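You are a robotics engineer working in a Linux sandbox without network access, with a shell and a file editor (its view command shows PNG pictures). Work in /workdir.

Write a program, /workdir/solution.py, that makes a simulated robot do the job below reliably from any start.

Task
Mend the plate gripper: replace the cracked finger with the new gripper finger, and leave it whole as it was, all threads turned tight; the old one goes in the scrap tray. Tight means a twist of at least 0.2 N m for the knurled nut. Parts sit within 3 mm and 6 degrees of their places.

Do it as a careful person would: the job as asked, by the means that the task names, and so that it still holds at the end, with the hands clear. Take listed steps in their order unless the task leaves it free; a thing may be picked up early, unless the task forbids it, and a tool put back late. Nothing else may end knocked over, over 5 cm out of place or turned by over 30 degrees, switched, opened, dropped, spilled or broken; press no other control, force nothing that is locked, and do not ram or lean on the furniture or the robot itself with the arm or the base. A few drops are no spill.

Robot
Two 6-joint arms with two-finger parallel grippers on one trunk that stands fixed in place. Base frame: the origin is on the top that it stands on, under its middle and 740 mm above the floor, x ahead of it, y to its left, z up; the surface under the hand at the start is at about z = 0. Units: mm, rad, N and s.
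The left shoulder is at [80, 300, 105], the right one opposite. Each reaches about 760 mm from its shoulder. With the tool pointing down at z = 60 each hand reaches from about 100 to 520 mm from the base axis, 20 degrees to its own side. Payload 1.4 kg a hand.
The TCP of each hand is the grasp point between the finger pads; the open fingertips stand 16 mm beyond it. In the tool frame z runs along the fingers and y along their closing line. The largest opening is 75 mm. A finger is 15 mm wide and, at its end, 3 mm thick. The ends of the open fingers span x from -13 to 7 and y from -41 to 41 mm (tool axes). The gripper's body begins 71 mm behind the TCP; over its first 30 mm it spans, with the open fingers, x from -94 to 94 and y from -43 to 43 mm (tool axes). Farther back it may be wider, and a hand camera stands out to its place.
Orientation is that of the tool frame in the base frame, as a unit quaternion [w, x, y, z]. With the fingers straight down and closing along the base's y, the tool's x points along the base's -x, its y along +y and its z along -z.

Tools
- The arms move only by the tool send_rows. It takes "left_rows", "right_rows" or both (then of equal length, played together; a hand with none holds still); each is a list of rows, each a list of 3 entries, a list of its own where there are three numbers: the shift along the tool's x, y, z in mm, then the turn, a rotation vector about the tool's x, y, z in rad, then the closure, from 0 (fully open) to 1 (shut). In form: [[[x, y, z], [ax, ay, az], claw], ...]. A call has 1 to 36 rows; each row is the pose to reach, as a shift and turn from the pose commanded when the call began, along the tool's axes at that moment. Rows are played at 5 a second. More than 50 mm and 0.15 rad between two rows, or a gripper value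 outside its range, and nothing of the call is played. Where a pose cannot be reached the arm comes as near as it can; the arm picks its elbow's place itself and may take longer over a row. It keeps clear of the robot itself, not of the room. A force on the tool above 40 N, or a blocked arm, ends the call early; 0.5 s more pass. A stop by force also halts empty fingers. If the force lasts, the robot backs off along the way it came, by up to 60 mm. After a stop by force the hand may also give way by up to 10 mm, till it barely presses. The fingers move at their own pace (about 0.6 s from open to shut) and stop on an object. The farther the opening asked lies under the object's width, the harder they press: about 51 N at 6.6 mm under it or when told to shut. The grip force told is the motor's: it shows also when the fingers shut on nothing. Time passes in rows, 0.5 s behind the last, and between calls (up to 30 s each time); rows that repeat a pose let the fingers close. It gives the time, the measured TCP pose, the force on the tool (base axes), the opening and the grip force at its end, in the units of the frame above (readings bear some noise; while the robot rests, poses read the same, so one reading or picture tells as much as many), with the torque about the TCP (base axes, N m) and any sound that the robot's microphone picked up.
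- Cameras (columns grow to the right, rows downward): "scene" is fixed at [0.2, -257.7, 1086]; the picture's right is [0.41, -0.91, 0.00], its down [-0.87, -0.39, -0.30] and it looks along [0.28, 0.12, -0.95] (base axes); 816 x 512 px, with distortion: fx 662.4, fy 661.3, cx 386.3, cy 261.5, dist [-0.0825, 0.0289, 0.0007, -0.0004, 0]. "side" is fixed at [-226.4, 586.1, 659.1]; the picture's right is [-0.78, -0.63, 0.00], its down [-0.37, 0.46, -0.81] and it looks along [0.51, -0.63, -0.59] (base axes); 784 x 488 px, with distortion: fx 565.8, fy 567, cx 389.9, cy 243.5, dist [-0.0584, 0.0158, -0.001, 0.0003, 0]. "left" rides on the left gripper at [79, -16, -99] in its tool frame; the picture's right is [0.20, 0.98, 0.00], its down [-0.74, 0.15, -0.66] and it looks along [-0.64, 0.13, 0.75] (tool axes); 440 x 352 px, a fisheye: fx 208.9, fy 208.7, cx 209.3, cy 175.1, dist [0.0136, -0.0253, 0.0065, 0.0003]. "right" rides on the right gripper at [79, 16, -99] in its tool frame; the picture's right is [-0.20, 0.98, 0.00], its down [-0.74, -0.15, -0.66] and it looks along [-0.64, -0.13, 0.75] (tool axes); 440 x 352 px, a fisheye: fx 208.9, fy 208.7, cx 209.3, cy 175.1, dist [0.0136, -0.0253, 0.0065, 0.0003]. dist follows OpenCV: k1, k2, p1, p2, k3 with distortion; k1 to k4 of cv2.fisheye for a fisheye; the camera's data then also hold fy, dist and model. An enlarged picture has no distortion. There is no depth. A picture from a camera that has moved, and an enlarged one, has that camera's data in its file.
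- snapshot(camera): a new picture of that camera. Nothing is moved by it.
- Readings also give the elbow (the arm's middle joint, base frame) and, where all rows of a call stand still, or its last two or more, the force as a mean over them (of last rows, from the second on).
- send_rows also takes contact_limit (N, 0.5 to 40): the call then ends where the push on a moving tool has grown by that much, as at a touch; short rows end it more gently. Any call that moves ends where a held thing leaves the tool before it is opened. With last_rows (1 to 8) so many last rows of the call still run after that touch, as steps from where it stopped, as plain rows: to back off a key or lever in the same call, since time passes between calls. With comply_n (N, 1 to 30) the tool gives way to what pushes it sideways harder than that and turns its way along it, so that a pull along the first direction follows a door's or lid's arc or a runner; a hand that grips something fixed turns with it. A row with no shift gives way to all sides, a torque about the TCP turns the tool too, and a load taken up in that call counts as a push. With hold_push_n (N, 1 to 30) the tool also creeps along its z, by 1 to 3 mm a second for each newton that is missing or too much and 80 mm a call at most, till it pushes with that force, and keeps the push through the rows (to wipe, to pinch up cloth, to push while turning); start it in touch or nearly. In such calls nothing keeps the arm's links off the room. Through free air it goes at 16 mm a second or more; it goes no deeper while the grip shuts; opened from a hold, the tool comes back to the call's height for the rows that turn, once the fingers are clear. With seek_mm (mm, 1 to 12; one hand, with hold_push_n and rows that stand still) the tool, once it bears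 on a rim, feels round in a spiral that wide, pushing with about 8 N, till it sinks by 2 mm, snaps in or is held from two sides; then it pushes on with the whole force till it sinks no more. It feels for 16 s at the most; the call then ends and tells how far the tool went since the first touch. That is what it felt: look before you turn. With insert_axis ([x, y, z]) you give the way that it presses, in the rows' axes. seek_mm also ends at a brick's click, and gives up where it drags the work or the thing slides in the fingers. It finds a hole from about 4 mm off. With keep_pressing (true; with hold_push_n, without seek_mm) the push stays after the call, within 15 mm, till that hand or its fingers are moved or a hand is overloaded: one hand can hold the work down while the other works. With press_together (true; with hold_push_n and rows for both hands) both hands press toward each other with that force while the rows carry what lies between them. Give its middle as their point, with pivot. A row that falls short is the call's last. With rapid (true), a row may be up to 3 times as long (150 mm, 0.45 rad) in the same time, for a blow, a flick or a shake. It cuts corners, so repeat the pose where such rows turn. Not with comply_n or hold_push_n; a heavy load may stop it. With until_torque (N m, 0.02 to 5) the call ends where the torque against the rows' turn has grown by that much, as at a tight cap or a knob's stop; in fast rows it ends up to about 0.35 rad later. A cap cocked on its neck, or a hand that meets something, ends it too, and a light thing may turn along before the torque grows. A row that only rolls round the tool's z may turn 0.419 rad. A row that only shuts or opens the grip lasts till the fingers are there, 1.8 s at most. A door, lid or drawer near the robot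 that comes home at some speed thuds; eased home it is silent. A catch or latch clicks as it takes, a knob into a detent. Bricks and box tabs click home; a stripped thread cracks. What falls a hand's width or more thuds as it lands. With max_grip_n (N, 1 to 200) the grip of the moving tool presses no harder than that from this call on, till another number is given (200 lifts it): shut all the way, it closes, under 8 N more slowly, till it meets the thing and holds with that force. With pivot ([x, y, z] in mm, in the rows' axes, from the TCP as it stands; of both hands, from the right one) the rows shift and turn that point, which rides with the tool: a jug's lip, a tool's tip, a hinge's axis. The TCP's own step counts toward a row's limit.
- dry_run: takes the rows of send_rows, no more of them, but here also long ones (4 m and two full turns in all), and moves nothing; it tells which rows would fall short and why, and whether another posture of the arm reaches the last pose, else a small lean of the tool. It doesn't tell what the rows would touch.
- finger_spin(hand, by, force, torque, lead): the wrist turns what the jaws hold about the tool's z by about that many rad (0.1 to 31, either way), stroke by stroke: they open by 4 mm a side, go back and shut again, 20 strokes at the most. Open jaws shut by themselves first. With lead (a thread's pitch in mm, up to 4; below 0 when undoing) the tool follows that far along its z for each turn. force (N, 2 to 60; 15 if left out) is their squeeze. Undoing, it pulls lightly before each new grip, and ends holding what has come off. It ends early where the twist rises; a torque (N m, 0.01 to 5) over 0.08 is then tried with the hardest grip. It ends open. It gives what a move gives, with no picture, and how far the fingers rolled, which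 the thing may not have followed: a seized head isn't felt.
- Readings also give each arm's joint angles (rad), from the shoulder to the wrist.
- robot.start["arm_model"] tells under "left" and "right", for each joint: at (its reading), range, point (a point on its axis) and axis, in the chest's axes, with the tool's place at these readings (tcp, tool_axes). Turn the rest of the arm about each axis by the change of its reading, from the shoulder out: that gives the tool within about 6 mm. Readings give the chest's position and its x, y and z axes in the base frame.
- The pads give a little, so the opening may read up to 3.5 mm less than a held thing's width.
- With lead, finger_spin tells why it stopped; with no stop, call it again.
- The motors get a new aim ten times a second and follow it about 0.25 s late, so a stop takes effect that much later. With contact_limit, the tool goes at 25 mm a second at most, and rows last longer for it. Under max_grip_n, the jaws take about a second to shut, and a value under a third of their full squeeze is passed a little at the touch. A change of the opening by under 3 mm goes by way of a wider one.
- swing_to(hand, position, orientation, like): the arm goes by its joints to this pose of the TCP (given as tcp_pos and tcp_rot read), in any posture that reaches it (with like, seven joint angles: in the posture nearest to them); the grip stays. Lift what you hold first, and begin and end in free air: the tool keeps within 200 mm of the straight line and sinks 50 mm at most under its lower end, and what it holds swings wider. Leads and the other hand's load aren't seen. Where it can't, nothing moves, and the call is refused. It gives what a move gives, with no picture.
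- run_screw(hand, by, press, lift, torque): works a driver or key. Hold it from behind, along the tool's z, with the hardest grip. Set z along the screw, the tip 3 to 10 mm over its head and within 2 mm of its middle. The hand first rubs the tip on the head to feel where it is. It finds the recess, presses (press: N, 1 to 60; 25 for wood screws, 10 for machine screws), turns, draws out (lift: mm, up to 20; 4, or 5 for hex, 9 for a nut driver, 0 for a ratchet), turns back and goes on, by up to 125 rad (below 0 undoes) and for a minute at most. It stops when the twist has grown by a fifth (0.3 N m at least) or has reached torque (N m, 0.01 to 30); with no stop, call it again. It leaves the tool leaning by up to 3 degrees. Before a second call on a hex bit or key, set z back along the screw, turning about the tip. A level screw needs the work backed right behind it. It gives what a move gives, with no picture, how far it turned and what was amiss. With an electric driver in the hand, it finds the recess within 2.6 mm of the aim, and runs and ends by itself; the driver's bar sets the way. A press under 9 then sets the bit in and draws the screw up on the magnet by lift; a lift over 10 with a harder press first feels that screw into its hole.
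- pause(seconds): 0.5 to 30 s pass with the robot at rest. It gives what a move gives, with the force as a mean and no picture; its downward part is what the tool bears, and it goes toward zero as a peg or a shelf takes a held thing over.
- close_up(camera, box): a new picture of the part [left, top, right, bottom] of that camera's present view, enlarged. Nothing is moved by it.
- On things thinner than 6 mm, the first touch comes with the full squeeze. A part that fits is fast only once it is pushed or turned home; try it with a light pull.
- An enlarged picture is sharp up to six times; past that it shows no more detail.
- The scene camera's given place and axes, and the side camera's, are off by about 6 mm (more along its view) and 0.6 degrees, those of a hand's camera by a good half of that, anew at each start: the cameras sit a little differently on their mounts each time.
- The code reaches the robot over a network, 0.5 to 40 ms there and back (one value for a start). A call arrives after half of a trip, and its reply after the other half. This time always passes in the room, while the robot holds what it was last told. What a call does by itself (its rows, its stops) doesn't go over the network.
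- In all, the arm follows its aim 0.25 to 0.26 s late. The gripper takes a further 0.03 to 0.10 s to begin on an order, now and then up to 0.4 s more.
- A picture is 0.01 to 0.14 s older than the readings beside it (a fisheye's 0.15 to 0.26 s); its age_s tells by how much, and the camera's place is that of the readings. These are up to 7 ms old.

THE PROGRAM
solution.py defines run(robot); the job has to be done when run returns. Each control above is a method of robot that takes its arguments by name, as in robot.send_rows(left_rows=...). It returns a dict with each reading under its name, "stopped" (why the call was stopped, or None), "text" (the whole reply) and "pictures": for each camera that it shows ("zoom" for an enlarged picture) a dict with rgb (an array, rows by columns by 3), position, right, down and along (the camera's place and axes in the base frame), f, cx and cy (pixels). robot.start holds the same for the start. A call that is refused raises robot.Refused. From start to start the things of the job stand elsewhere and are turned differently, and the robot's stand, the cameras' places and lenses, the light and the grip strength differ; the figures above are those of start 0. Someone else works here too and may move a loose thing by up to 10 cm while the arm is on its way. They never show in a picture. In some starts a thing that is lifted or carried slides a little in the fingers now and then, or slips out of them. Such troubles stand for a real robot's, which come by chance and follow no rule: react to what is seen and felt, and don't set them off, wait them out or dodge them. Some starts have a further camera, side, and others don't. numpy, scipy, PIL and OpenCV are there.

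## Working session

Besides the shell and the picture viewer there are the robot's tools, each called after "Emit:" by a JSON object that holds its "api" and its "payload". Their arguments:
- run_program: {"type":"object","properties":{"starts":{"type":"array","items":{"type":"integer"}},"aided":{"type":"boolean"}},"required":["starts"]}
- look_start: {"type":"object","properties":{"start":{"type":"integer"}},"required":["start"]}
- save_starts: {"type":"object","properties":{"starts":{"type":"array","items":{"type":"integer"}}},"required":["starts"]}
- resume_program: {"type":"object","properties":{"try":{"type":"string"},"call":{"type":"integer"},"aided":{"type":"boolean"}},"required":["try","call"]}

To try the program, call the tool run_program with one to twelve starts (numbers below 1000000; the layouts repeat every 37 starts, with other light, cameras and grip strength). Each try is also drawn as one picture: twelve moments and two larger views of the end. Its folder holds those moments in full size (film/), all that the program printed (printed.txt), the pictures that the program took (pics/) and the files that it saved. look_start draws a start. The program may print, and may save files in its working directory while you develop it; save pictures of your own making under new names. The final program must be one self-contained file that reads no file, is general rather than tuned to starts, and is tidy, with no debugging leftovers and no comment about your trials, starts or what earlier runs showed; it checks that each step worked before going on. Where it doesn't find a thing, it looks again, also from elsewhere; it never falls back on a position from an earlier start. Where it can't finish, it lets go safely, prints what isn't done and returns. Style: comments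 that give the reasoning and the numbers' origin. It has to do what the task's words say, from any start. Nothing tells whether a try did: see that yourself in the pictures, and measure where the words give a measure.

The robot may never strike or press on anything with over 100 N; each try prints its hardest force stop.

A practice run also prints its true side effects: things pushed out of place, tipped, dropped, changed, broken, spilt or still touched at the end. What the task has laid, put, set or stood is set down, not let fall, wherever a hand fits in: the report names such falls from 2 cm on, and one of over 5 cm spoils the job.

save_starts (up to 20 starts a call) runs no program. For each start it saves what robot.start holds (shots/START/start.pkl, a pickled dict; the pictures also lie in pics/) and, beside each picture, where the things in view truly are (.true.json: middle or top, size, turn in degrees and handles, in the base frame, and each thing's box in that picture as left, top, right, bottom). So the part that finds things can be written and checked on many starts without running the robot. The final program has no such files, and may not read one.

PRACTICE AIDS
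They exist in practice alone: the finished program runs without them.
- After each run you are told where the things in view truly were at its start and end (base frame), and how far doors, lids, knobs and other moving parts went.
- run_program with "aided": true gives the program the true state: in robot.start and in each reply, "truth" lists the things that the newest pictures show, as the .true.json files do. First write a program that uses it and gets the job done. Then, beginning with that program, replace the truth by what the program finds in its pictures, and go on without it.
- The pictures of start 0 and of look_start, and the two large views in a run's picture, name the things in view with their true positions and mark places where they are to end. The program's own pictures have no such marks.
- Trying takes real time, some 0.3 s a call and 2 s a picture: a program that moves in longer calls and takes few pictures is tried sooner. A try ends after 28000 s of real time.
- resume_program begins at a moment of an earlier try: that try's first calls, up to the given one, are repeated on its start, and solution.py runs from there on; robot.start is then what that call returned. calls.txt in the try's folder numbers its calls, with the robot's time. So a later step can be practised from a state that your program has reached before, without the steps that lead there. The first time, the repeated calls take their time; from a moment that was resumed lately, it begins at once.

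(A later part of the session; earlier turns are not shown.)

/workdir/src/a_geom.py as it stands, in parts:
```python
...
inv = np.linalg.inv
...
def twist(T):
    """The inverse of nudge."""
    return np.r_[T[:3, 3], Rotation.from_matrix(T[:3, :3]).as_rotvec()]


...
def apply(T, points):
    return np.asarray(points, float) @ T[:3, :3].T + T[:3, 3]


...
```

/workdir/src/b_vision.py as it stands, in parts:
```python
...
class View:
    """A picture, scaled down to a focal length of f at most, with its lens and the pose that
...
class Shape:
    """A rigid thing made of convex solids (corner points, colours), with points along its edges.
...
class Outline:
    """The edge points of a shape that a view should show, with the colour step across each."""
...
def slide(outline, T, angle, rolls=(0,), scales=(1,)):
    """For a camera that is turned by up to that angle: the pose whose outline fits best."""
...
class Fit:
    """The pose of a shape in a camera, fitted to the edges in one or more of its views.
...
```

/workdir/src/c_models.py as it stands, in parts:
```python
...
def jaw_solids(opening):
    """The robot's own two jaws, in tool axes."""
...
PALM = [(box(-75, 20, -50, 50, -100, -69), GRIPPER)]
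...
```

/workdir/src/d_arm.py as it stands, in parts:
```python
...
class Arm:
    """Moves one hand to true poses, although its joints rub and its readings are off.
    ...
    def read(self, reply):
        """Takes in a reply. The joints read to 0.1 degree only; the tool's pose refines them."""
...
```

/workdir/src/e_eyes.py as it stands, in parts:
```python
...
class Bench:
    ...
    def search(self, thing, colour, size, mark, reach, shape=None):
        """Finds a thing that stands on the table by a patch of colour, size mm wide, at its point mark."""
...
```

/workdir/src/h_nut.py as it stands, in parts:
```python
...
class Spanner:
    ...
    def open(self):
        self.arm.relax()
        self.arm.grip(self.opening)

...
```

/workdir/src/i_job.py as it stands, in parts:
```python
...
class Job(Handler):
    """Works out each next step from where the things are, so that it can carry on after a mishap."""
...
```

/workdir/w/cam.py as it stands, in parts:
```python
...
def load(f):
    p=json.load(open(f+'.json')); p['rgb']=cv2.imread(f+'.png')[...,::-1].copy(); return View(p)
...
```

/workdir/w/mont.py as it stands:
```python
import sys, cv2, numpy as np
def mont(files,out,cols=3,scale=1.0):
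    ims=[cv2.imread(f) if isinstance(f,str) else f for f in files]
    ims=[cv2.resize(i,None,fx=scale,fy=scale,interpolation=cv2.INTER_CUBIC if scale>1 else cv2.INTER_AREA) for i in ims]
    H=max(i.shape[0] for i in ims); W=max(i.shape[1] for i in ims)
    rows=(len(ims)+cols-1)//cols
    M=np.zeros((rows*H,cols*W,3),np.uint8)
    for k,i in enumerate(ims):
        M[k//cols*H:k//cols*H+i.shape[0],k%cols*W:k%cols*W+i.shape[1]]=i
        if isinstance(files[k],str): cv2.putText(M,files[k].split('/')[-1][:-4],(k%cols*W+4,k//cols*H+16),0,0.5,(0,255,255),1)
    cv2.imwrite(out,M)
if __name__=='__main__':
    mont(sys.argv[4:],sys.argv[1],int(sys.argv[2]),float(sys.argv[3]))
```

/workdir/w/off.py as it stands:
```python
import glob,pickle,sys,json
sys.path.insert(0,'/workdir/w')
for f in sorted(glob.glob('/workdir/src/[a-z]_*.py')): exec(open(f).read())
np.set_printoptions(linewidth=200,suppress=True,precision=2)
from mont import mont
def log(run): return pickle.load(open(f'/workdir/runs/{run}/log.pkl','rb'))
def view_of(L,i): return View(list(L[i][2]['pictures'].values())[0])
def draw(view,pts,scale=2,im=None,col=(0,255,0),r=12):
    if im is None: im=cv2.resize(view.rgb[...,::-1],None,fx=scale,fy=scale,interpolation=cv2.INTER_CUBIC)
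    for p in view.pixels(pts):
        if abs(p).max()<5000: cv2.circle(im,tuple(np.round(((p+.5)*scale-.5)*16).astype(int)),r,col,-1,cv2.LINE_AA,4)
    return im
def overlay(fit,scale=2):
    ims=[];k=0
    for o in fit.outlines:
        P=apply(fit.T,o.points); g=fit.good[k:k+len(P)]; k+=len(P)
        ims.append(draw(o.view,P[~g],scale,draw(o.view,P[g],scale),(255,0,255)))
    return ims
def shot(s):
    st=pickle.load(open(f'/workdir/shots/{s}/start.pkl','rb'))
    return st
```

```bash
cd /workdir && cat src/h_nut.py src/i_job.py; cat w/devhook.py w/trace.py w/sm.py w/build.sh
```

```text
# ---------------------------------------------------------------- turning a nut

PITCH = 1.0   # of the thread
THREAD = 6.2  # how far above its seat the nut comes free


class Spanner:
    """A hand at work on a nut. It turns it in strokes about the stud, between the yaws low and high.
    The TCP lies off the wrist's axis, so all joints take part, and the camera keeps them centred."""

    def __init__(self, handler, nut):
        self.handler, self.nut, self.seat = handler, nut, handler.seat(nut)
        self.opening = nut.opening(downward((0, 0, NUT_GRIP)))
        arms = sorted(handler.arms, key=lambda arm: arm.distance(self.seat[:3, 3]))
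        strokes = [(arm,) + self.widest_stroke(arm) for arm in arms]
        self.arm, self.low, self.high = max(strokes, key=lambda stroke: round(stroke[2] - stroke[1]))
        if self.high - self.low < 0.8:
            raise Trouble("no hand can turn the %s" % nut.name)
        self.rise = PITCH * (self.high - self.low) / (2 * np.pi)
        self.height = nut.T[2, 3] - self.seat[2, 3]  # of the nut above its seat

    def at(self, yaw, above=0.0):
        """The tool's pose on the nut, or so far above that."""
        return self.seat @ downward((0, 0, NUT_GRIP + self.height + above), yaw)

    def widest_stroke(self, arm):
        runs = [[]]
        for yaw in arm.bearing(self.seat[:3, 3]) - heading(self.seat) + np.arange(-2, 2, 0.1):
            tools = [self.seat @ downward((0, 0, NUT_GRIP + height), yaw) for height in (0, 12)]
            if all(self.handler.clear(arm, tool, self.opening, self.nut) for tool in tools):
                runs[-1].append(yaw)
            else:
                runs.append([])
        run = max(runs, key=len) or [0]
        return run[0], run[-1]

    def yaw(self):
        middle = (self.low + self.high) / 2
        return middle + wrapped(heading(inv(self.seat) @ self.arm.tool()) - np.pi - middle)

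    def approach(self, *yaws):
        """Looks from above at each of the yaws, as the arm's errors differ there, and goes down at the last."""
        self.handler.use(self.arm)
        self.arm.grip(self.opening)
        for yaw in yaws:
            self.handler.travel(self.arm, self.at(yaw, HOVER - 5))
            if not (self.handler.look(self.arm) or self.handler.look(self.arm)):
                raise Trouble("the %s hand's camera has lost the plate gripper" % self.arm.side)
        self.arm.go(self.at(yaws[-1]), 40)

    def swing(self, end, above=0.0, pace=0.125, **options):
        """Turns the hand to a yaw, by pace a row; gives the reason if it was stopped."""
        start = self.yaw()
        yaws = np.linspace(start, end, int(abs(end - start) / pace) + 2)[1:]
        return self.arm.follow(self.arm.through([self.at(yaw, above) for yaw in yaws]), rapid=pace > ROW[1], **options)

    def close(self):
        self.nut.T = raised(self.seat, self.height)
        self.handler.close_on(self.arm, self.nut, downward((0, 0, NUT_GRIP)))

    def open(self):
        self.arm.relax()
        self.arm.grip(self.opening)

    def return_to(self, yaw, count):
        """Lets go and swings back for the next stroke; every fourth time the camera checks the centring."""
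        self.open()
        self.swing(yaw, pace=0.3)
        if count % 4 == 3:
            self.handler.look(self.arm)
            self.arm.go(self.at(yaw), 40)

    def leave(self):
        self.open()
        self.arm.go(self.at(self.yaw(), HOVER))

    def undo(self):
        """Turns the nut off its thread, and ends holding it above the stud."""
        arm, nut = self.arm, self.nut
        self.approach(self.high, self.low)
        self.handler.look(arm)
        for count in range(int((THREAD + 3) / self.rise)):
            self.close()
            before = arm.height()
            grip = downward((0, 0, before - nut.T[2, 3]), self.low)
            # Aimed 4 mm high, the hand pulls lightly: on its thread the nut rises by under 1.5 mm, off it by 4.
            self.swing(self.high, 4, pace=0.2)
            if arm.height() - before > 3:
                arm.go(self.at(self.high, 9), 40)
                if arm.height() - before > 6:
                    nut.T = arm.tool() @ inv(grip)
                    return self.handler.take(arm, nut, grip)
            self.height = min(self.height + self.rise, THREAD)
            self.return_to(self.low, count)
        raise Trouble("the nut doesn't come off")

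    def take_up(self):
        """Turns the open hand a little the way that tightens, and shuts it. The joints' friction then
        already acts as it will in the stroke; gives the torque that it makes them show."""
        self.swing(self.high - 0.15)
        friction = self.arm.torque
        self.close()
        return friction

    def tighten(self, twist, most):
        """Turns the nut on in small steps till it resists with that twist, by most rad at most;
        gives the twist that was reached."""
        friction, start = self.take_up(), self.yaw()
        while self.yaw() > max(start - most, self.low) and friction - self.arm.torque < twist:
            # The wrist gives by 0.1 rad for each N m, so it is aimed that much farther.
            if self.swing(self.yaw() - 0.06 - 0.1 * max(friction - self.arm.torque, 0), hold=2):
                break
        return friction - self.arm.torque

    def do_up(self, twist):
        """Turns the nut on till it resists with that twist; tells whether it came to that."""
        self.approach(self.low, self.high)
        self.handler.look(self.arm)
        stopped = False
        for count in range(int((THREAD + 4) / self.rise)):
            if stopped:  # a stop may also come of the joints' friction, so the twist is measured
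                if self.tighten(twist, 0.8) >= twist:
                    return True
                stopped = False
            else:  # aimed 4 mm low, the hand presses lightly, so that the thread takes
                self.take_up()
                stopped = self.swing(self.low, -4, until_torque=0.3)
            self.height = max(self.height - PITCH * (self.high - 0.15 - self.yaw()) / (2 * np.pi), 0)
            self.return_to(self.high, count)
        return False


# ---------------------------------------------------------------- the job

TIGHT = 0.2  # N m, from the task


class Job(Handler):
    """Works out each next step from where the things are, so that it can carry on after a mishap."""

    def __init__(self, robot):
        super().__init__(robot)
        self.threaded = True  # the nut is on its thread
        self.fitted = []      # the parts that were put on, and seen to sit right
        self.tight = []       # the nuts whose twist was measured

    def on_table(self, part):
        return not part.holder and self.room(apply(part.T, part.shape.points), part) > 10 and part.centre()[2] < 16

    def scrapped(self):
        if self.tray.T is None or self.old.T is None or self.old.holder:
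            return False
        corners = apply(inv(self.tray.T) @ self.old.T, self.old.shape.corners)
        return (np.abs(corners) < [95, 55, 32]).all()

    def undo_nut(self):
        spanner = Spanner(self, self.nut)
        spanner.undo()
        self.threaded = False
        spanner.arm.go(raised(spanner.arm.tool(), self.lift_off(self.nut.where()) + 3), 30)
        self.look(spanner.arm, self.nut)

    def scrap(self):
        places = [flat(0, 0, TRAY_FLOOR, yaw + aside) @ self.old.stance() for aside in (0, 0.25, -0.25) for yaw in (0, np.pi)]
        arm, goal = self.bring(self.old, [self.tray.T @ place for place in places], FLOAT)
        place = inv(self.tray.T) @ goal
        self.travel(arm, raised(goal @ inv(self.old.T), 50))
        self.expect(arm, self.tray)
        self.lay(arm, self.old, self.tray.T @ place)

    def put_on(self, part):
        if part.stance() is not part.stances[0]:
            raise Trouble("the %s lies the wrong way up" % part.name)
        yaws = np.arange(12) * np.pi / 6 if part is self.nut else [0]
        arm, seat = self.bring(part, [self.seat(part) @ flat(0, 0, 0, yaw) for yaw in yaws], 0)
        if not self.insert(arm, part, seat):
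            return self.set_aside(part)  # to take it afresh
        self.let_go(arm)
        part.T = raised(seat, THREAD * (part is self.nut))
        arm.go(raised(arm.tool(), HOVER))
        self.expect(arm, part)
        if self.seated(part, THREAD * (part is self.nut)):
            self.fitted.append(part)

    def do_up_nut(self):
        self.nut.T = raised(self.seat(self.nut), THREAD)
        spanner, self.threaded = Spanner(self, self.nut), True
        tight = spanner.do_up(2 * TIGHT)  # twice what is asked, since the joints' friction varies by 0.1 N m
        spanner.leave()
        self.expect(spanner.arm, self.nut)
        if tight and self.seated(self.nut):
            self.tight.append(self.nut)
        else:  # it has jammed or hasn't taken, and comes off again
            self.fitted.remove(self.nut)

    def check_other_nut(self):
        """All threads are to end tight. This one is turned by less than the 30 degrees that count as a change."""
        spanner = Spanner(self, self.other_nut)
        spanner.approach(spanner.high)
        self.look(spanner.arm)
        if spanner.tighten(1.5 * TIGHT, 0.4) > TIGHT:
            self.tight.append(self.other_nut)
        spanner.leave()
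        if self.other_nut not in self.tight:
            raise Trouble("the other nut is loose")

    def step(self):
        """Does the next thing; tells whether there was one."""
        in_the_way = [part for part in (self.nut, self.clamp) if not self.on_table(part)]
        to_fit = [part for part in (self.new, self.clamp, self.nut) if part not in self.fitted]
        if self.threaded and self.nut not in self.fitted:
            self.undo_nut()
        elif not self.scrapped():
            self.set_aside(in_the_way[0]) if in_the_way else self.scrap()
        elif to_fit:
            self.put_on(to_fit[0])
        elif self.nut not in self.tight:
            self.do_up_nut()
        elif self.other_nut not in self.tight:
            self.check_other_nut()
        else:
            return False
        return True

    def work(self):
        self.survey()
        for _ in range(30):  # the job has nine steps; the rest is for mishaps
            try:
                if not self.step():
                    return
            except Lost as lost:
                self.review(lost.args[0])
        raise Trouble("too much went wrong")

    def stand_down(self):
        """Sets down what is still held, and takes the hands out of the way."""
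        for arm in self.arms:
            if arm.load:
                self.set_aside(arm.load)
            self.park(arm)

    def undone(self):
        checks = [(self.scrapped(), "the cracked finger is not in the tray")]
        checks += [(part in self.fitted, "the %s is not fitted" % part.name) for part in (self.new, self.clamp)]
        checks += [(nut in self.tight, "the %s is not known to be tight" % nut.name) for nut in (self.nut, self.other_nut)]
        return [text for done, text in checks if not done]


def run(robot):
    job = Job(robot)
    for stage in (job.work, job.stand_down):
        try:
            stage()
        except (Trouble, Lost, robot.Refused) as trouble:
            print("Stopped:", trouble)
    print("Not done: " + "; ".join(job.undone()) if job.undone() else "The plate gripper is mended.")

# ======== dev hooks (not part of the final program)
import pickle as _pk, time as _time, traceback as _tb, sys as _sys
np.set_printoptions(linewidth=200,suppress=True,precision=2)
_N=[0]; _LOG=[]; _QUIET=[False]; _TRUE={}; _B=[None]
def _overlay(fit,scale=1.5):
    ims=[];k=0
    for o in fit.outlines:
        im=cv2.resize(o.view.rgb[...,::-1],None,fx=scale,fy=scale,interpolation=cv2.INTER_CUBIC)
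        for p,g in zip(o.view.pixels(apply(fit.T,o.points)),fit.good[k:k+len(o.points)]):
            cv2.circle(im,tuple(np.round(((p+.5)*scale-.5)*16).astype(int)),14,(0,255,0) if g else (255,0,255),-1,cv2.LINE_AA,4)
        k+=len(o.points); ims.append(im)
    return ims[0]
def _show(fit,prior):
    _N[0]+=1
    if fit is None: print('   fit none'); return
    f=_sys._getframe(2); th=f.f_locals.get('thing'); d=twist(inv(prior)@fit.T) if prior is not None else np.zeros(6)
    print(f'   fit{_N[0]:03d} [{len(_LOG)-1}] {f.f_code.co_name} {th.name if th else ""} {fit.share:.2f}/{fit.count} d',d[:3].round(1),np.degrees(d[3:]).round(1))
    if fit.outlines and fit.count: cv2.imwrite(f'fit{_N[0]:03d}.jpg',_overlay(fit))
_fit0=Fit.__init__
def _fit(self,views,shape,T,prior,*a,**k):
    _fit0(self,views,shape,T,prior,*a,**k)
    if not _QUIET[0]: _show(self,prior)
Fit.__init__=_fit
_best0=best_fit
def best_fit(view,shape,guesses,*a,**k):
    _QUIET[0]=True
    try: fit=_best0(view,shape,guesses,*a,**k)
    finally: _QUIET[0]=False
    _show(fit,guesses[len(guesses)//2] if len(guesses)<16 else None); return fit
def last(): return _LOG[-1][2]
def tr(name):
    b=_B[0]; out=[]
    for t in _TRUE.get('all',[]):
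        if name in t['name'] and 'centre' in t: out.append((t['centre'],t['yaw'],t.get('tilt')))
    return out
def dump(b,name):
    rb=b.robot; b.robot=None
    for a in b.arms: a.robot=None
    st=dict(arms=[{k:v for k,v in a.__dict__.items() if k not in('lens','load')} for a in b.arms],things=[(t.T,None if t.holder is None else t.holder.side) for t in b.things],start=rb.start,overhead=b.overhead,
            extra={k:v for k,v in b.__dict__.items() if isinstance(v,(np.ndarray,float,int,tuple))})
    _pk.dump(st,open(name,'wb'))
    b.robot=rb
    for a in b.arms: a.robot=rb
    print('dumped',name,'at call',len(_LOG)-1+_B[1] if len(_B)>1 else len(_LOG)-1,'t',rb.clock)
def restore(robot,name,cls):
    d=_pk.load(open(name,'rb')); robot.start=d['start']; b=cls(robot); b.__dict__.update(d['extra'])
    for a,s in zip(b.arms,d['arms']): a.__dict__.update(s); a.robot=robot
    for t,(T,h) in zip(b.things,d['things']):
        t.T=T; t.holder=None if h is None else [a for a in b.arms if a.side==h][0]
        if h: t.holder.load=t
    return b
_init0=Bench.__init__
def _init(self,robot): _init0(self,robot); _B[0]=self
Bench.__init__=_init
_CAL=[]; _learn0=Arm.learn; _follow0=Arm.follow
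def _learn(self,tool,noise):
    _CAL.append(('see',self.side,self.q.copy(),tool,noise,self.opening,None if self.load is None else self.load.name)); _learn0(self,tool,noise)
def _follow(self,path,*a,**k):
    try: return _follow0(self,path,*a,**k)
    finally: _CAL.append(('go',self.side,np.array(path),self.q.copy(),self.aim.copy()))
Arm.learn=_learn; Arm.follow=_follow
class _Rec:
    def __init__(s,robot): s._r=robot; s.start=robot.start; s.Refused=robot.Refused; _LOG.append(('start',{},robot.start)); s.clock=0; _TRUE['all']=robot.start.get('truth',[])
    def __getattr__(s,n):
        def call(**k):
            try: r=getattr(s._r,n)(**k)
            except s.Refused as e:
                print('   REFUSED',n,e); _LOG.append((n,k,('refused',str(e)))); raise
            _LOG.append((n,k,r)); s.clock=r.get('clock',s.clock)
            if r.get('truth'): _TRUE['all']=r['truth']
            if n=='close_up' or n=='snapshot': r['_arms']=[(a.tool(),a.eye,a.opening) for a in _B[0].arms]; r['_things']=[(t.name,None if t.T is None else t.where()) for t in _B[0].things]
            if n not in('snapshot','close_up','dry_run'):
                extra=[l[:200] for l in r['text'].split('\n') if not l.startswith(('clock','left_','right_','chest','left joints','right joints'))]
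                if extra or r['stopped']: print(f'   [{len(_LOG)-1} {n} t={s.clock}]',r['stopped'],extra)
            return r
        return call
_run0=run
def run(robot):
    t=_time.process_time()
    try: _run0(_Rec(robot))
    finally:
        print('t',_B[0].robot.clock)
        _pk.dump(_CAL,open('cal.pkl','wb'))
        print('calls',len(_LOG)-1,'cpu %.0f'%(_time.process_time()-t))
        _pk.dump([(n,k,({a:b for a,b in r.items() if a!='pictures' or n!='send_rows'} if isinstance(r,dict) else r)) for n,k,r in _LOG],open('log.pkl','wb'))

# ======== dev trace
def _truth_pose(part):
    nm={'knurled nut':'knurled nut','other knurled nut':'knurled nut','clamp':'finger clamp','cracked finger':'cracked finger','new finger':'gripper finger'}.get(part.name,part.name)
    c=part.centre() if part.T is not None else np.array([250,0,0]); L=[t for t in _TRUE.get('all',[]) if t['name']==nm and 'centre' in t]
    if not L: return None
    t=min(L,key=lambda t:norm(np.array(t['centre'])-c)); return t['centre'],t['yaw'],t.get('tilt')
def _wrap(cls,name,after=None):
    f=getattr(cls,name)
    def g(self,*a,**k):
        d=' '.join(x.name if isinstance(x,Thing) else x.side if isinstance(x,Arm) else '%.2f'%x if isinstance(x,(int,float)) else '' for x in a)
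        if not after: print(f'> {name} {d} t={_B[0].robot.clock}')
        try: r=f(self,*a,**k)
        except (Lost,Trouble) as e:
            if not hasattr(e,'shown'): e.shown=1; print('!!',type(e).__name__,getattr(e.args[0],'name',e.args[0]),'in',name,_tb.extract_tb(e.__traceback__)[-1].name,'t',_B[0].robot.clock)
            raise
        if after: print(f'  {name} {d}:',after(self,r,*a))
        return r
    setattr(cls,name,g)
for _n in 'survey undo_nut set_aside scrap put_on do_up_nut check_other_nut review pick lay insert stand_down'.split(): _wrap(Job,_n)
_wrap(Job,'plan',lambda s,r,*a:(r[0].side,'final' if r[3] else 'relay',r[2][:3,3].round(),round(np.degrees(heading(r[2]))),'grip',twist(r[1]).round(1)))
_wrap(Job,'lower',lambda s,r,arm,part,seat,*a:(r,'t',s.robot.clock,twist(inv(seat)@part.where()).round(2),_truth_pose(part)))
_wrap(Job,'seated',lambda s,r,part,*a:(r,twist(inv(s.seat(part))@part.where()).round(2),_truth_pose(part)))
_wrap(Job,'find_part',lambda s,r,part,*a:(r,r and (part.centre().round(),np.degrees(twist(part.T)[3:]).round()),_truth_pose(part)))
_wrap(Spanner,'widest_stroke',lambda s,r,*a:np.round(r,1))
_sw0=Spanner.swing
def _sw(s,end,*a,**k):
    z=s.arm.height(); r=_sw0(s,end,*a,**k)
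    if s.arm.claw>0.9: print('    swing to %.2f: yaw %.2f h %.1f dz %.1f M %.2f w %.1f'%(end,s.yaw(),s.height,s.arm.height()-z,s.arm.torque,s.arm.opening))
    return r
Spanner.swing=_sw
_wrap(Spanner,'tighten',lambda s,r,*a:r)
import sys,re,glob
# compact summary of runs
for d in sys.argv[1:]:
    for d in sorted(glob.glob('/workdir/runs/'+d+'*')):
        print('=====',d.split('/')[-1]); out=[]; line=''
        for l in open(d+'/printed.txt'):
            l=l.rstrip().replace('array','').replace('np.','').replace('knurled ','')
            m=re.match(r'\s+fit(\d+) \[\d+\] (\w+) (.*?) ?(\d\.\d\d)/(\d+)',l)
            if m:
                if m[2] in('locate','measure','calibrate_eye') and float(m[4])<{'locate':.58,'measure':.5,'calibrate_eye':.7}[m[2]]: line+=' {%s %s%s %s}'%(m[1],m[2][:3],m[3][:5],m[4])
                continue
            if re.match(r'> (pick|lay|insert)|  widest|    swing',l): continue
            if l.startswith('> '):
                if line: print(line)
                line=l[2:]; continue
            m=re.match(r"  plan .*?\('(\w+)', '(\w+)'",l)
            if m: line+=' '+m[1][0]+('' if m[2]=='final' else '(relay)'); continue
            m=re.match(r"  (lower|seated) .*?: \((\w+),.*?\(\[(.*?)\]\)",l)
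            if m: line+=' %s%s[%s]'%(m[1][:2],'' if m[2].startswith('True') else '!FALSE',' '.join('%.1f'%float(x) for x in m[3].split(',')[:3])); continue
            line+=' | '+re.sub(r'\s+',' ',l)[:170]
        print(line)
#!/bin/bash
# usage: w/build.sh extra.py...  -> solution.py = src/*.py + extras
cd /workdir; cat src/[a-z]_*.py "$@" > solution.py; python3 -c "import ast;ast.parse(open('solution.py').read())"
```

```bash
cd /workdir && ls runs | tail -8; nproc; grep -n "swing to\|until\|tighten\|torque" runs/030_start1/printed.txt | cut -c1-210 | tail -50
```

```text
027_start0
027_start3
028_start5
029_start5
030_start0
030_start1
030_start28
030_start3
2
156:    swing to -1.34: yaw 2.28 h 4.4 dz -0.1 M -0.02 w 25.7
157:    swing to 2.35: yaw 2.36 h 4.4 dz 0.3 M -0.10 w 25.5
158:    swing to 2.29: yaw 2.29 h 4.4 dz 0.0 M -0.13 w 25.5
159:    swing to 2.23: yaw 2.23 h 4.4 dz 0.0 M -0.07 w 25.5
160:    swing to 2.17: yaw 2.17 h 4.4 dz -0.2 M -0.11 w 25.5
161:    swing to 2.11: yaw 2.12 h 4.4 dz 0.3 M -0.15 w 25.5
162:    swing to 2.06: yaw 2.06 h 4.4 dz -0.4 M -0.14 w 25.5
163:    swing to 1.99: yaw 2.00 h 4.4 dz -0.1 M -0.12 w 25.5
164:    swing to 1.94: yaw 1.94 h 4.4 dz 0.2 M -0.09 w 25.5
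165:    swing to 1.88: yaw 1.89 h 4.4 dz -0.1 M -0.12 w 25.5
166:    swing to 1.82: yaw 1.82 h 4.4 dz 0.1 M -0.07 w 25.4
167:    swing to 1.76: yaw 1.76 h 4.4 dz -0.1 M -0.10 w 25.4
168:    swing to 1.70: yaw 1.70 h 4.4 dz -0.0 M -0.13 w 25.4
169:    swing to 1.64: yaw 1.64 h 4.4 dz 0.2 M -0.12 w 25.4
170:    swing to 1.58: yaw 1.58 h 4.4 dz -0.0 M -0.13 w 25.4
171:  tighten 0.40 0.80: 0.026810226302786067
172:    swing to -1.34: yaw -1.32 h 4.2 dz -1.4 M -0.12 w 25.9
173:    swing to -1.34: yaw -1.32 h 3.6 dz -1.3 M -0.09 w 25.9
175:    swing to -1.34: yaw -1.31 h 3.0 dz -1.4 M -0.10 w 25.6
176:   [399 send_rows t=665.2] stopped in row 30 (right hand): the torque grew by the amount asked; the commanded pose is now the measured one ['stopped in row 30 (right hand): the torque grew by the amount ask
177:    swing to -1.34: yaw -0.77 h 2.4 dz -1.1 M -0.11 w 25.4
178:    swing to 2.35: yaw 2.34 h 1.9 dz -0.4 M -0.11 w 25.5
179:    swing to 2.28: yaw 2.28 h 1.9 dz 0.2 M -0.13 w 25.5
180:    swing to 2.21: yaw 2.21 h 1.9 dz 0.0 M -0.11 w 25.5
181:    swing to 2.15: yaw 2.15 h 1.9 dz -0.1 M -0.16 w 25.5
182:    swing to 2.08: yaw 2.08 h 1.9 dz -0.2 M -0.11 w 25.5
183:    swing to 2.02: yaw 2.02 h 1.9 dz 0.2 M -0.13 w 25.5
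184:    swing to 1.96: yaw 1.96 h 1.9 dz -0.1 M -0.11 w 25.5
185:    swing to 1.89: yaw 1.89 h 1.9 dz 0.2 M -0.11 w 25.5
186:    swing to 1.83: yaw 1.83 h 1.9 dz -0.1 M -0.11 w 25.5
187:    swing to 1.77: yaw 1.77 h 1.9 dz 0.1 M -0.10 w 25.5
188:    swing to 1.70: yaw 1.70 h 1.9 dz -0.1 M -0.07 w 25.5
189:    swing to 1.64: yaw 1.64 h 1.9 dz 0.1 M -0.11 w 25.5
190:    swing to 1.58: yaw 1.58 h 1.9 dz -0.1 M -0.12 w 25.5
191:  tighten 0.40 0.80: 0.04113985177684991
192:    swing to -1.34: yaw -1.32 h 1.8 dz -1.3 M -0.12 w 25.7
194:    swing to -1.34: yaw -1.31 h 1.2 dz -1.5 M -0.11 w 25.5
195:   [439 send_rows t=740.1] stopped in row 30 (right hand): the torque grew by the amount asked; the commanded pose is now the measured one ['stopped in row 30 (right hand): the torque grew by the amount ask
196:    swing to -1.34: yaw -0.88 h 0.6 dz -1.3 M -0.03 w 25.4
197:    swing to 2.35: yaw 2.38 h 0.1 dz 0.0 M -0.46 w 25.1
198:    swing to 2.28: yaw 2.32 h 0.1 dz -0.2 M -0.59 w 25.1
199:  tighten 0.40 0.80: 0.4952416739894205
208:    swing to 2.56: yaw 2.57 h 0.0 dz -0.1 M -0.19 w 25.5
209:    swing to 2.50: yaw 2.50 h 0.0 dz -0.1 M -0.20 w 25.5
210:    swing to 2.43: yaw 2.43 h 0.0 dz 0.3 M -0.23 w 25.5
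211:    swing to 2.36: yaw 2.38 h 0.0 dz -0.1 M -0.29 w 25.5
212:    swing to 2.30: yaw 2.33 h 0.0 dz -0.0 M -0.32 w 25.5
213:    swing to 2.24: yaw 2.26 h 0.0 dz -0.1 M -0.35 w 25.5
214:    swing to 2.17: yaw 2.20 h 0.0 dz 0.1 M -0.43 w 25.5
215:  tighten 0.30 0.40: 0.35328756598088246
```

```bash
cd /workdir && cat > w/t20.py <<'E'
import pickle,sys,numpy as np,re
from scipy.spatial.transform import Rotation
for d in sys.argv[1:]:
    L=pickle.load(open(f'runs/{d}/log.pkl','rb'))
    n=0
    for i,(name,k,r) in enumerate(L):
        if name=='send_rows' and k.get('until_torque'):
            side='left' if 'left_rows' in k else 'right'
            R=Rotation.from_quat(np.roll(r[side+'_tcp_rot'],-1)).as_matrix()
            m=re.search(r'row (\d+)',r['stopped'] or '')
            print(i,len(k[side+'_rows']),m and m[1],'%.2f'%(np.array(r[side+'_torque'])@R[:,2]),np.round(r[side+'_contact_force']),end=' | ')
            n+=1
            if n%3==0: print()
            if n>=36: break
    print()
E
python3 w/t20.py 030_start0 030_start1; python3 - <<'E'
import pickle
L=pickle.load(open('/workdir/runs/030_start1/log.pkl','rb'))
print(L[439][2]['text'])
E
```

```text
332 32 24 0.09 [-2. -0. -0.] | 358 32 None -0.08 [5. 3. 2.] | 364 32 25 0.13 [-2. -0. -0.] | 
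394 32 21 0.07 [-1. -0.  0.] | 420 32 25 0.11 [-4. -2. -2.] | 450 32 24 0.13 [-1.  0. -1.] | 
476 32 25 0.11 [-2.  0. -1.] | 505 32 None -0.11 [5. 3. 4.] | 511 32 28 0.12 [-4. -2.  0.] | 
643 32 10 0.09 [ 1.  2. -0.] | 670 32 32 0.12 [-2. -2.  0.] | 700 32 23 0.08 [-2. -0.  0.] | 
727 32 23 0.11 [-3.  0.  1.] | 757 32 25 0.13 [-1.  1.  0.] | 784 32 6 0.07 [2. 5. 3.] | 
815 32 28 0.12 [-4. -1. -1.] | 841 32 26 0.11 [-5. -2. -1.] | 957 32 26 0.14 [-5. -1. -0.] | 
983 32 30 0.07 [-4. -2.  0.] | 1012 32 24 0.05 [-5. -2. -2.] | 1039 32 None -0.10 [5. 3. 3.] | 
1045 32 31 0.11 [-5. -2.  0.] | 1075 32 None -0.10 [6. 6. 4.] | 1081 32 25 0.10 [-2.  0.  0.] | 
1112 32 None -0.11 [4. 2. 2.] | 1118 32 None -0.08 [6. 4. 2.] | 1124 32 23 0.15 [-3. -2. -1.] | 
1261 32 22 0.09 [-1. -0.  1.] | 1287 32 None -0.12 [5. 3. 2.] | 1293 32 None -0.09 [5. 2. 2.] | 
1302 32 23 0.11 [-3. -0.  1.] | 1329 32 4 0.12 [0. 2. 2.] | 1358 32 24 0.09 [-5. -3. -1.] | 
1384 32 None -0.11 [4. 4. 3.] | 1390 32 25 0.11 [-4. -1. -1.] | 1420 32 26 0.09 [-5. -1.  0.] | 

312 33 None -0.08 [5. 3. 1.] | 318 33 30 0.08 [-5. -1.  1.] | 343 33 None -0.12 [5. 2. 1.] | 
352 33 5 0.14 [1. 3. 3.] | 378 32 None -0.12 [5. 2. 1.] | 384 32 None -0.09 [4. 2. 1.] | 
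393 32 None -0.10 [2. 2. 0.] | 399 33 30 0.07 [-4. -1. -1.] | 424 33 None -0.12 [4. 3. 0.] | 
433 32 None -0.11 [3. 2. 1.] | 439 33 30 0.35 [-4.  0. -1.] | 
clock: 740.1
left_tcp_pos: [100.3, 495.3, 132.2]
left_tcp_rot: [-0.01, -0.642, 0.767, -0.007]
left_contact_force: [-0.4, 0.3, 0.3]
left_torque: [0.01, 0.0, 0.02]
left_gripper_width: 36.2
left_grip_force: 0.1
left_joint angles: [-1.37, -0.087, 0.0, 1.885, 1.368, 1.573, 0.024]
left_elbow: [59.9, 294.3, 364.2]
right_tcp_pos: [316.3, -107.1, 72.7]
right_tcp_rot: [0.006, 0.397, 0.918, -0.009]
right_contact_force: [-4.2, 0.0, -0.6]
right_torque: [-0.22, 0.15, -0.35]
right_gripper_width: 25.4
right_grip_force: 56.5
right_joint angles: [0.522, 0.239, 0.0, 1.763, 1.147, 1.59, 1.34]
right_elbow: [131.6, -261.9, 360.7]
right joints allow a turn about the tool's z of: [0.698, -3.491]
chest position: [0.1, -0.1, 104.9]
chest axes: [[1.0, 0.0, 0.0], [0.0, 1.0, 0.0], [0.0, 0.0, 1.0]]
stopped in row 30 (right hand): the torque grew by the amount asked; the commanded pose is now the measured one
```

```bash
cd /workdir && python3 w/sm.py 030_start28 | cut -c1-900; grep -n calibrate_eye runs/030_start28/printed.txt; python3 w/sm.py 030_start3 | cut -c1-900; cat w/mock.py
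```

```text
===== 030_start28
survey  t=0
undo_nut  t=32.7
set_aside nut t=209.8 r {015 loc 0.41} {016 loc 0.41} {018 loc 0.48} {019 loc 0.48}
set_aside clamp t=224.3 l {021 cal 0.52}
scrap  t=284.9 l | !! Lost cracked finger in pick close_on t 298.4
review cracked finger t=298.4 |  find_part cracked finger : (True, (([168., 40., 41.]), ([-1., -0., -0.])), ([156.0, 42.0, 42.0], -91.0, 0))
scrap  t=306.3 l | !! Lost cracked finger in pick close_on t 323.1
review cracked finger t=323.1 |  find_part cracked finger : (True, (([168., 41., 41.]), ([-1., -0., -1.])), ([156.0, 43.0, 42.0], -91.0, 0))
scrap  t=331.0 l | !! Lost cracked finger in pick close_on t 351.9
review cracked finger t=351.9 |  find_part cracked finger : (True, (([168., 40., 41.]), ([-1., -0., 0.])), ([157.0, 42.0, 42.0], -90.0, 0))
scrap  t=359.8 l | !! Lost cracked finger in pick close_on t 382.1
review cracked finger t=382.1 |  find_part cracked finger : (True, (([168., 41., 41.]), ([-1., -0., -0.])), ([156.0, 43.0, 42.0], -91.0, 0))
scrap  t=390.0 l | !! Lost cracked finger in pick close_on t 408.0
review cracked finger t=408.0 |  find_part cracked finger : (True, (([168., 40., 41.]), ([-1., 0., 0.])), ([156.0, 42.0, 42.0], -90.0, 0))
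scrap  t=415.9 l
put_on new finger t=454.2 l | !! Lost new finger in pick close_on t 476.0
review new finger t=476.0 |  find_part new finger : (True, (([178., -85., 22.]), ([ 0., -0., -31.])), ([166.0, -84.0, 23.0], -122.0, 0))
put_on new finger t=485.7 l lo[-0.0 1.0 21.2] lo[-0.2 0.3 0.5] se[-0.0 0.2 0.7]
put_on clamp t=550.9 l | !! Trouble the left hand has no free way in pick travel t 553.3 | Stopped: the left hand has no free way
stand_down  t=553.3 | Not done: the clamp is not fitted; the nut is not known to be tight; the other nut is not known to be tight | t 561.0 | calls 352 cpu 103
10:   fit006 [17] calibrate_eye  0.98/141 d [-1.8  0.4  2.4] [ 0.1 -0.  -0. ]
42:   fit021 [109] calibrate_eye  0.52/71 d [-5.5  2.1 -0.5] [-0.3 -0.2  0.2]
===== 030_start3
survey  t=0
undo_nut  t=27.2
set_aside nut t=222.5 l
set_aside clamp t=235.2 l {024 loc 0.56}
scrap  t=270.4 l {036 loc 0.54} {037 loc 0.54}
put_on new finger t=306.8 l {039 meanew f 0.38} | !! Lost new finger in pick expect t 315.0
review new finger t=315.0 | !! Trouble the scrap tray was not found again in review review t 326.0 | Stopped: the scrap tray was not found again
stand_down  t=326.0 | Not done: the cracked finger is not in the tray; the new finger is not fitted; the clamp is not fitted; the nut is not known to be tight; the other nut is not known to be | t 326.0 | calls 191 cpu 55
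# kinematic mock: planning only
exec(open('/workdir/w/off.py').read())
import time
def truths(s):
    d={}
    for c in ('scene','side','left','right'):
        try: L=json.load(open(f'/workdir/shots/{s}/pics/000_{c}.true.json'))['things']
        except FileNotFoundError: continue
        for x in L:
            if 'centre' not in x: continue
            T=flat(*x['centre'][:2],0,np.radians(x['yaw']+90)); n=x['name']
            if n=='gripper finger':
                if x['centre'][2]>30: continue
                n='new finger'; T=T@flat(61.5,0,17)
            if n=='cracked finger': n='plate gripper'; T=T@flat(61,0,0)
            d[n]=T
    return d
LOG=[]
def follow(self,path,hold=1,**o):
    self.q=np.array(path[-1]); self.way=np.zeros(6)
    if o.get('until_torque') and SP[0].height<0.6: return 'stop'
def grip(self,o): self.opening=max(o,18 if o==0 else 0); self.claw=1-o/75
Arm.follow=follow; Arm.grip=grip; Arm.relax=lambda s:None; Arm.settle=lambda *a:None
Bench.look=lambda s,a,t=None:True; Bench.calibrate_eye=lambda s,a:True; Bench.picture=lambda s,c:None
Handler.close_on=lambda s,a,p,g:setattr(a,'opening',p.width(g))
SP=[None]; _i=Spanner.__init__
def _init(s,h,n): _i(s,h,n); SP[0]=s; LOG.append('%s:%s%.1f'%(n.name[:3],s.arm.side[0],s.high-s.low))
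Spanner.__init__=_init
Spanner.tighten=lambda s,t,m:t+.01
def undo(s):
    s.approach(s.high,s.low); s.height=6.2; s.arm.opening=25.8; s.swing(s.high,9); g=downward((0,0,NUT_GRIP),s.low); s.nut.T=s.arm.tool()@inv(g); s.handler.take(s.arm,s.nut,g)
Spanner.undo=undo
_p=Planner.plan
def plan(s,part,*a):
    r=_p(s,part,*a); g=r[1]; LOG.append('%s>%s%s%s%s'%(part.name[:3],r[0].side[0],'' if r[3] else '(relay)','' if tilt(g)<.05 else 'p%.1f'%tilt(g),'s' if 'fin' in part.name and g[2,3]>12 else '')); return r
Planner.plan=plan
def make(s,shift=None):
    class R: start=shot(s)
    j=Job(R()); d=truths(s)
    def setter(*ts):
        def f():
            for t in ts: t.T=d.get(t.name)
            return True
        return f
    j.find_unit=setter(j.unit); j.find_leaflet=setter(j.leaflet); j.find_tray=setter(j.tray); j.find_spare=setter(j.rest,j.new)
    return j,d
if __name__=='__main__':
  for s in map(int,sys.argv[1:]):
    LOG.clear(); j,d=make(s); t=time.time(); e='ok'
    try: j.work(); j.stand_down()
    except Trouble as x: e='TROUBLE '+str(x)
    except Exception as x: e='EXC '+repr(x)
    print(s,e,'%.0fs'%(time.time()-t),[round(a.bearing(a.tool()[:3,3]),1).item() for a in j.arms],' '.join(LOG),'' if len(d)>=7 else sorted(d),flush=True)
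```

```bash
cd /workdir && python3 w/mont.py /tmp/m.png 3 0.6 runs/030_start28/fit006.jpg runs/030_start28/fit021.jpg runs/030_start3/fit039.jpg; ls runs/030_start28 | head -30 | tr '\n' ' '
```

```text
cal.pkl calls.txt film film.png fit001.jpg fit002.jpg fit003.jpg fit004.jpg fit005.jpg fit006.jpg fit007.jpg fit008.jpg fit009.jpg fit010.jpg fit011.jpg fit012.jpg fit013.jpg fit014.jpg fit015.jpg fit016.jpg fit017.jpg fit018.jpg fit019.jpg fit020.jpg fit021.jpg fit022.jpg fit023.jpg fit024.jpg fit025.jpg fit026.jpg 
```

View /tmp/m.png

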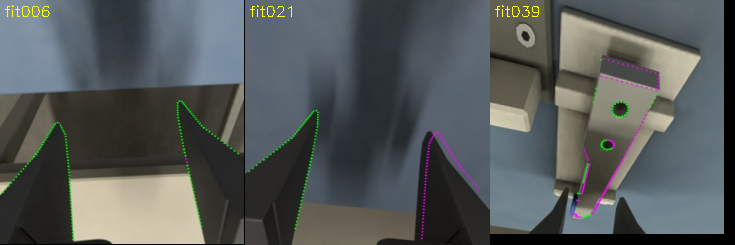

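```bash
cd /workdir && cat w/t18.py w/off.py; ls -d runs/02[4-9]* runs/030*; du -sh runs
```

```text
exec(open('/workdir/w/off.py').read())
import sys
def cases(run):
    L=log(run)
    class R: start=L[0][2]
    j=Job(R()); out=[]
    for i,(n,k,r) in enumerate(L):
        if n=='close_up' and k['camera']!='scene' and '_arms' in r and L[i-1][0]=='pause':
            a=['right','left'].index(k['camera']); tool,eye,op=r['_arms'][a]; th=dict(r['_things'])
            cam=tool@eye; c=j.arms[a].lens.pixels(apply(inv(cam)@th['knurled nut'],[[0,0,9]]))[0]; b=np.array(k['box'])
            if norm(c-(b[:2]+b[2:])/2)<8 and b[2]-b[0]<100: out.append(i)
    return L,j,out
def setup(L,j,i):
    n,k,r=L[i]; a=['right','left'].index(k['camera']); tool,eye,op=r['_arms'][a]; arm=j.arms[a]
    st=[tool]; arm.tool=lambda q=None: st[0]; arm.eye=eye; arm.opening=op; arm.calibrated=True
    arm.learn=lambda t,n: st.__setitem__(0,t)
    for t,(_,T) in zip(j.things,r['_things']): t.T=T; t.holder=None
    if op<30: j.nut.T=j.nut.held=inv(tool)@j.nut.T; j.nut.holder=arm
    if L[i+1][0]=='snapshot':
        j.picture=lambda c: View(L[i+1][2]['pictures'][c]); j.locate(arm,[])
    return arm,r['pictures']['zoom'],[t for t in r.get('truth',[]) if 'nut' in t['name']]
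if __name__=='__main__':
    L,j,C=cases('027_start0'); C=C[:14]+C[14::5]; print(len(C))
    res=[];ims=[]
    for i in C:
        arm,pic,tr=setup(L,j,i); T0=j.nut.where(); cam=arm.camera(); T=inv(cam)@T0; line='%d %s '%(i,'held' if j.nut.holder else '    ')
        for px,gl in ((2.5,False),(1.2,True),(1.6,True),(2.0,True)):
            sh=Shape(nut_solids(),2,gl); v=View(pic,px*T[2,3]); fr=inv(cam)@pose(j.nut.centre())
            fit=best_fit(v,sh,[T],fr,12,[8,8,1,.02,.02,.1],j.around(cam,j.nut,arm),cam[2,:3])
            d=(cam@fit.T-T0)[:3,3]; line+='| %.2f %5.1f %5.1f %4.1f '%(fit.share,*d)
            if px==1.6: ims.append(cv2.resize(overlay(fit,3)[0],(200,200)))
        print(line)
    ims+=[ims[0]*0]*(-len(ims)%7); cv2.imwrite('w/m.png',np.vstack([np.hstack(ims[k:k+7]) for k in range(0,len(ims),7)]))
import glob,pickle,sys,json
sys.path.insert(0,'/workdir/w')
for f in sorted(glob.glob('/workdir/src/[a-z]_*.py')): exec(open(f).read())
np.set_printoptions(linewidth=200,suppress=True,precision=2)
from mont import mont
def log(run): return pickle.load(open(f'/workdir/runs/{run}/log.pkl','rb'))
def view_of(L,i): return View(list(L[i][2]['pictures'].values())[0])
def draw(view,pts,scale=2,im=None,col=(0,255,0),r=12):
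    if im is None: im=cv2.resize(view.rgb[...,::-1],None,fx=scale,fy=scale,interpolation=cv2.INTER_CUBIC)
    for p in view.pixels(pts):
        if abs(p).max()<5000: cv2.circle(im,tuple(np.round(((p+.5)*scale-.5)*16).astype(int)),r,col,-1,cv2.LINE_AA,4)
    return im
def overlay(fit,scale=2):
    ims=[];k=0
    for o in fit.outlines:
        P=apply(fit.T,o.points); g=fit.good[k:k+len(P)]; k+=len(P)
        ims.append(draw(o.view,P[~g],scale,draw(o.view,P[g],scale),(255,0,255)))
    return ims
def shot(s):
    st=pickle.load(open(f'/workdir/shots/{s}/start.pkl','rb'))
    return st
runs/024_start16
runs/025_start16
runs/026_start16
runs/027_start0
runs/027_start3
runs/028_start5
runs/029_start5
runs/030_start0
runs/030_start1
runs/030_start28
runs/030_start3
1.9G	runs
```

```bash
cd /workdir && cat > w/t21.py <<'E'
# eye calibration variants on logged pictures + start pictures
exec(open('/workdir/w/off.py').read())
def cal(arm,view,variant):
    given=inv(arm.eye)
    jaws, palm = Shape(jaw_solids(75), 2), [(Shape(PALM, 500), given)]
    o=Outline(view, jaws, given, palm, -given[:3, 2])
    guess = slide(o, given, 0.06) if variant==0 else slide(o,given,0.06,(-0.02,0,0.02),(0.94,0.97,1,1.03,1.06))
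    fit = Fit([view], jaws, guess, given, [3.5] * 3 + [0.006] * 3, np.eye(4), palm, -given[:3, 2])
    return '%.2f %s'%(fit.share,twist(inv(given)@fit.T)[:3].round(1))
for run in ['030_start28','030_start0','030_start1','030_start3','027_start0','029_start5']:
    L=log(run)
    class R: start=L[0][2]
    j=Job(R())
    for i,(n,k,r) in enumerate(L):
        if n=='close_up' and k['camera']!='scene' and L[i-1][0]!='pause':
            arm=j.arms[k['camera']=='left']; v=View(r['pictures']['zoom'],2*apply(inv(arm.eye),[[0, -45, -25], [0, 45, -25], [-30, 0, 0], [30, 0, 20]])[:,2].mean())
            op=[x[2][k['camera']+'_gripper_width'] for x in L[:i] if isinstance(x[2],dict) and k['camera']+'_gripper_width' in x[2]][-1]
            print(run,i,k['camera'],op,v.rgb.shape,cal(arm,v,0),cal(arm,v,1))
E
python3 w/t21.py
```

```text
030_start28 17 right 74.9 (271, 271, 3) 0.98 [-1.8  0.4  2.4] 0.98 [-1.8  0.4  2.4]
030_start28 109 left 75.1 (272, 272, 3) 0.52 [-5.5  2.1 -0.5] 1.00 [-11.    0.7   7.6]
030_start0 17 right 74.9 (270, 270, 3) 0.96 [ 2.8 -2.3 -2.6] 0.96 [ 2.8 -2.3 -2.6]
030_start0 135 left 75.1 (270, 270, 3) 1.00 [ 4.2 -2.4  1.5] 1.00 [ 4.2 -2.4  1.5]
030_start1 17 right 75.1 (272, 272, 3) 0.99 [ 1.2 -2.4  0.1] 0.99 [ 1.2 -2.4  0.1]
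030_start1 135 left 75.0 (272, 272, 3) 0.99 [ 1.2  1.2 -1.5] 0.99 [ 1.2  1.2 -1.5]
030_start3 16 left 74.9 (270, 270, 3) 0.92 [ 4.6  1.3 -1.1] 0.92 [ 4.6  1.3 -1.1]
027_start0 17 right 74.9 (270, 270, 3) 0.97 [ 2.8 -2.3 -2.6] 0.97 [ 2.8 -2.3 -2.6]
027_start0 132 left 75.1 (270, 270, 3) 1.00 [ 4.2 -2.4  1.5] 1.00 [ 4.2 -2.4  1.5]
029_start5 18 right 75.2 (271, 271, 3) 0.98 [ 0.3 -0.2 -1.2] 0.98 [ 0.3 -0.2 -1.2]
```

```bash
cd /workdir && cat > w/t22.py <<'E'
exec(open('/workdir/w/off.py').read())
out=[]
for s in range(37):
    if s==7: continue
    class R: start=shot(s)
    for side in ('left','right'):
        arm=Arm(R(),side); given=inv(arm.eye); view=arm.lens
        jaws, palm = Shape(jaw_solids(75), 2), [(Shape(PALM, 500), given)]
        o=Outline(view, jaws, given, palm, -given[:3, 2])
        guess = slide(o,given,0.08,(0,),np.arange(0.85,1.16,0.03))
        fit = Fit([view], jaws, guess, given, [3.5,3.5,7] + [0.006] * 3, np.eye(4), palm, -given[:3, 2])
        out.append(np.r_[fit.share,twist(fit.T@inv(given))[:3]])
out=np.array(out); print(out[:,0].round(2)); print(out[:,1:].std(0),abs(out[:,1:]).max(0)); print(np.sort(out[:,3]).round())
E
python3 w/t22.py
```

```text
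[0.91 0.96 0.93 0.93 0.91 0.9  0.93 0.92 0.92 0.91 0.92 0.93 0.92 0.88 0.96 0.96 0.94 0.87 0.92 0.96 0.91 0.93 0.95 0.93 0.9  0.94 0.94 0.88 0.9  0.95 0.95 0.9  0.95 0.96 0.93 0.92 0.92 0.9  0.9
 0.93 0.95 0.92 0.93 0.79 0.95 0.9  0.93 0.93 0.93 0.93 0.9  0.92 0.89 0.94 0.96 0.91 0.84 0.88 0.93 0.95 0.95 0.86 0.98 0.94 0.95 0.98 0.97 0.94 0.97 0.94 0.95 0.93]
[2.13 2.09 5.06] [ 5.85  5.77 14.41]
[-10.  -9.  -8.  -7.  -7.  -6.  -6.  -6.  -6.  -4.  -4.  -4.  -4.  -4.  -3.  -3.  -3.  -3.  -2.  -2.  -2.  -2.  -2.  -1.  -1.  -1.  -1.  -0.  -0.  -0.  -0.   0.   0.   1.   1.   1.   1.   1.   1.
   1.   1.   2.   2.   2.   2.   2.   2.   2.   2.   3.   3.   3.   3.   3.   4.   4.   5.   5.   5.   6.   6.   6.   6.   6.   6.   7.  10.  10.  10.  12.  13.  14.]
```

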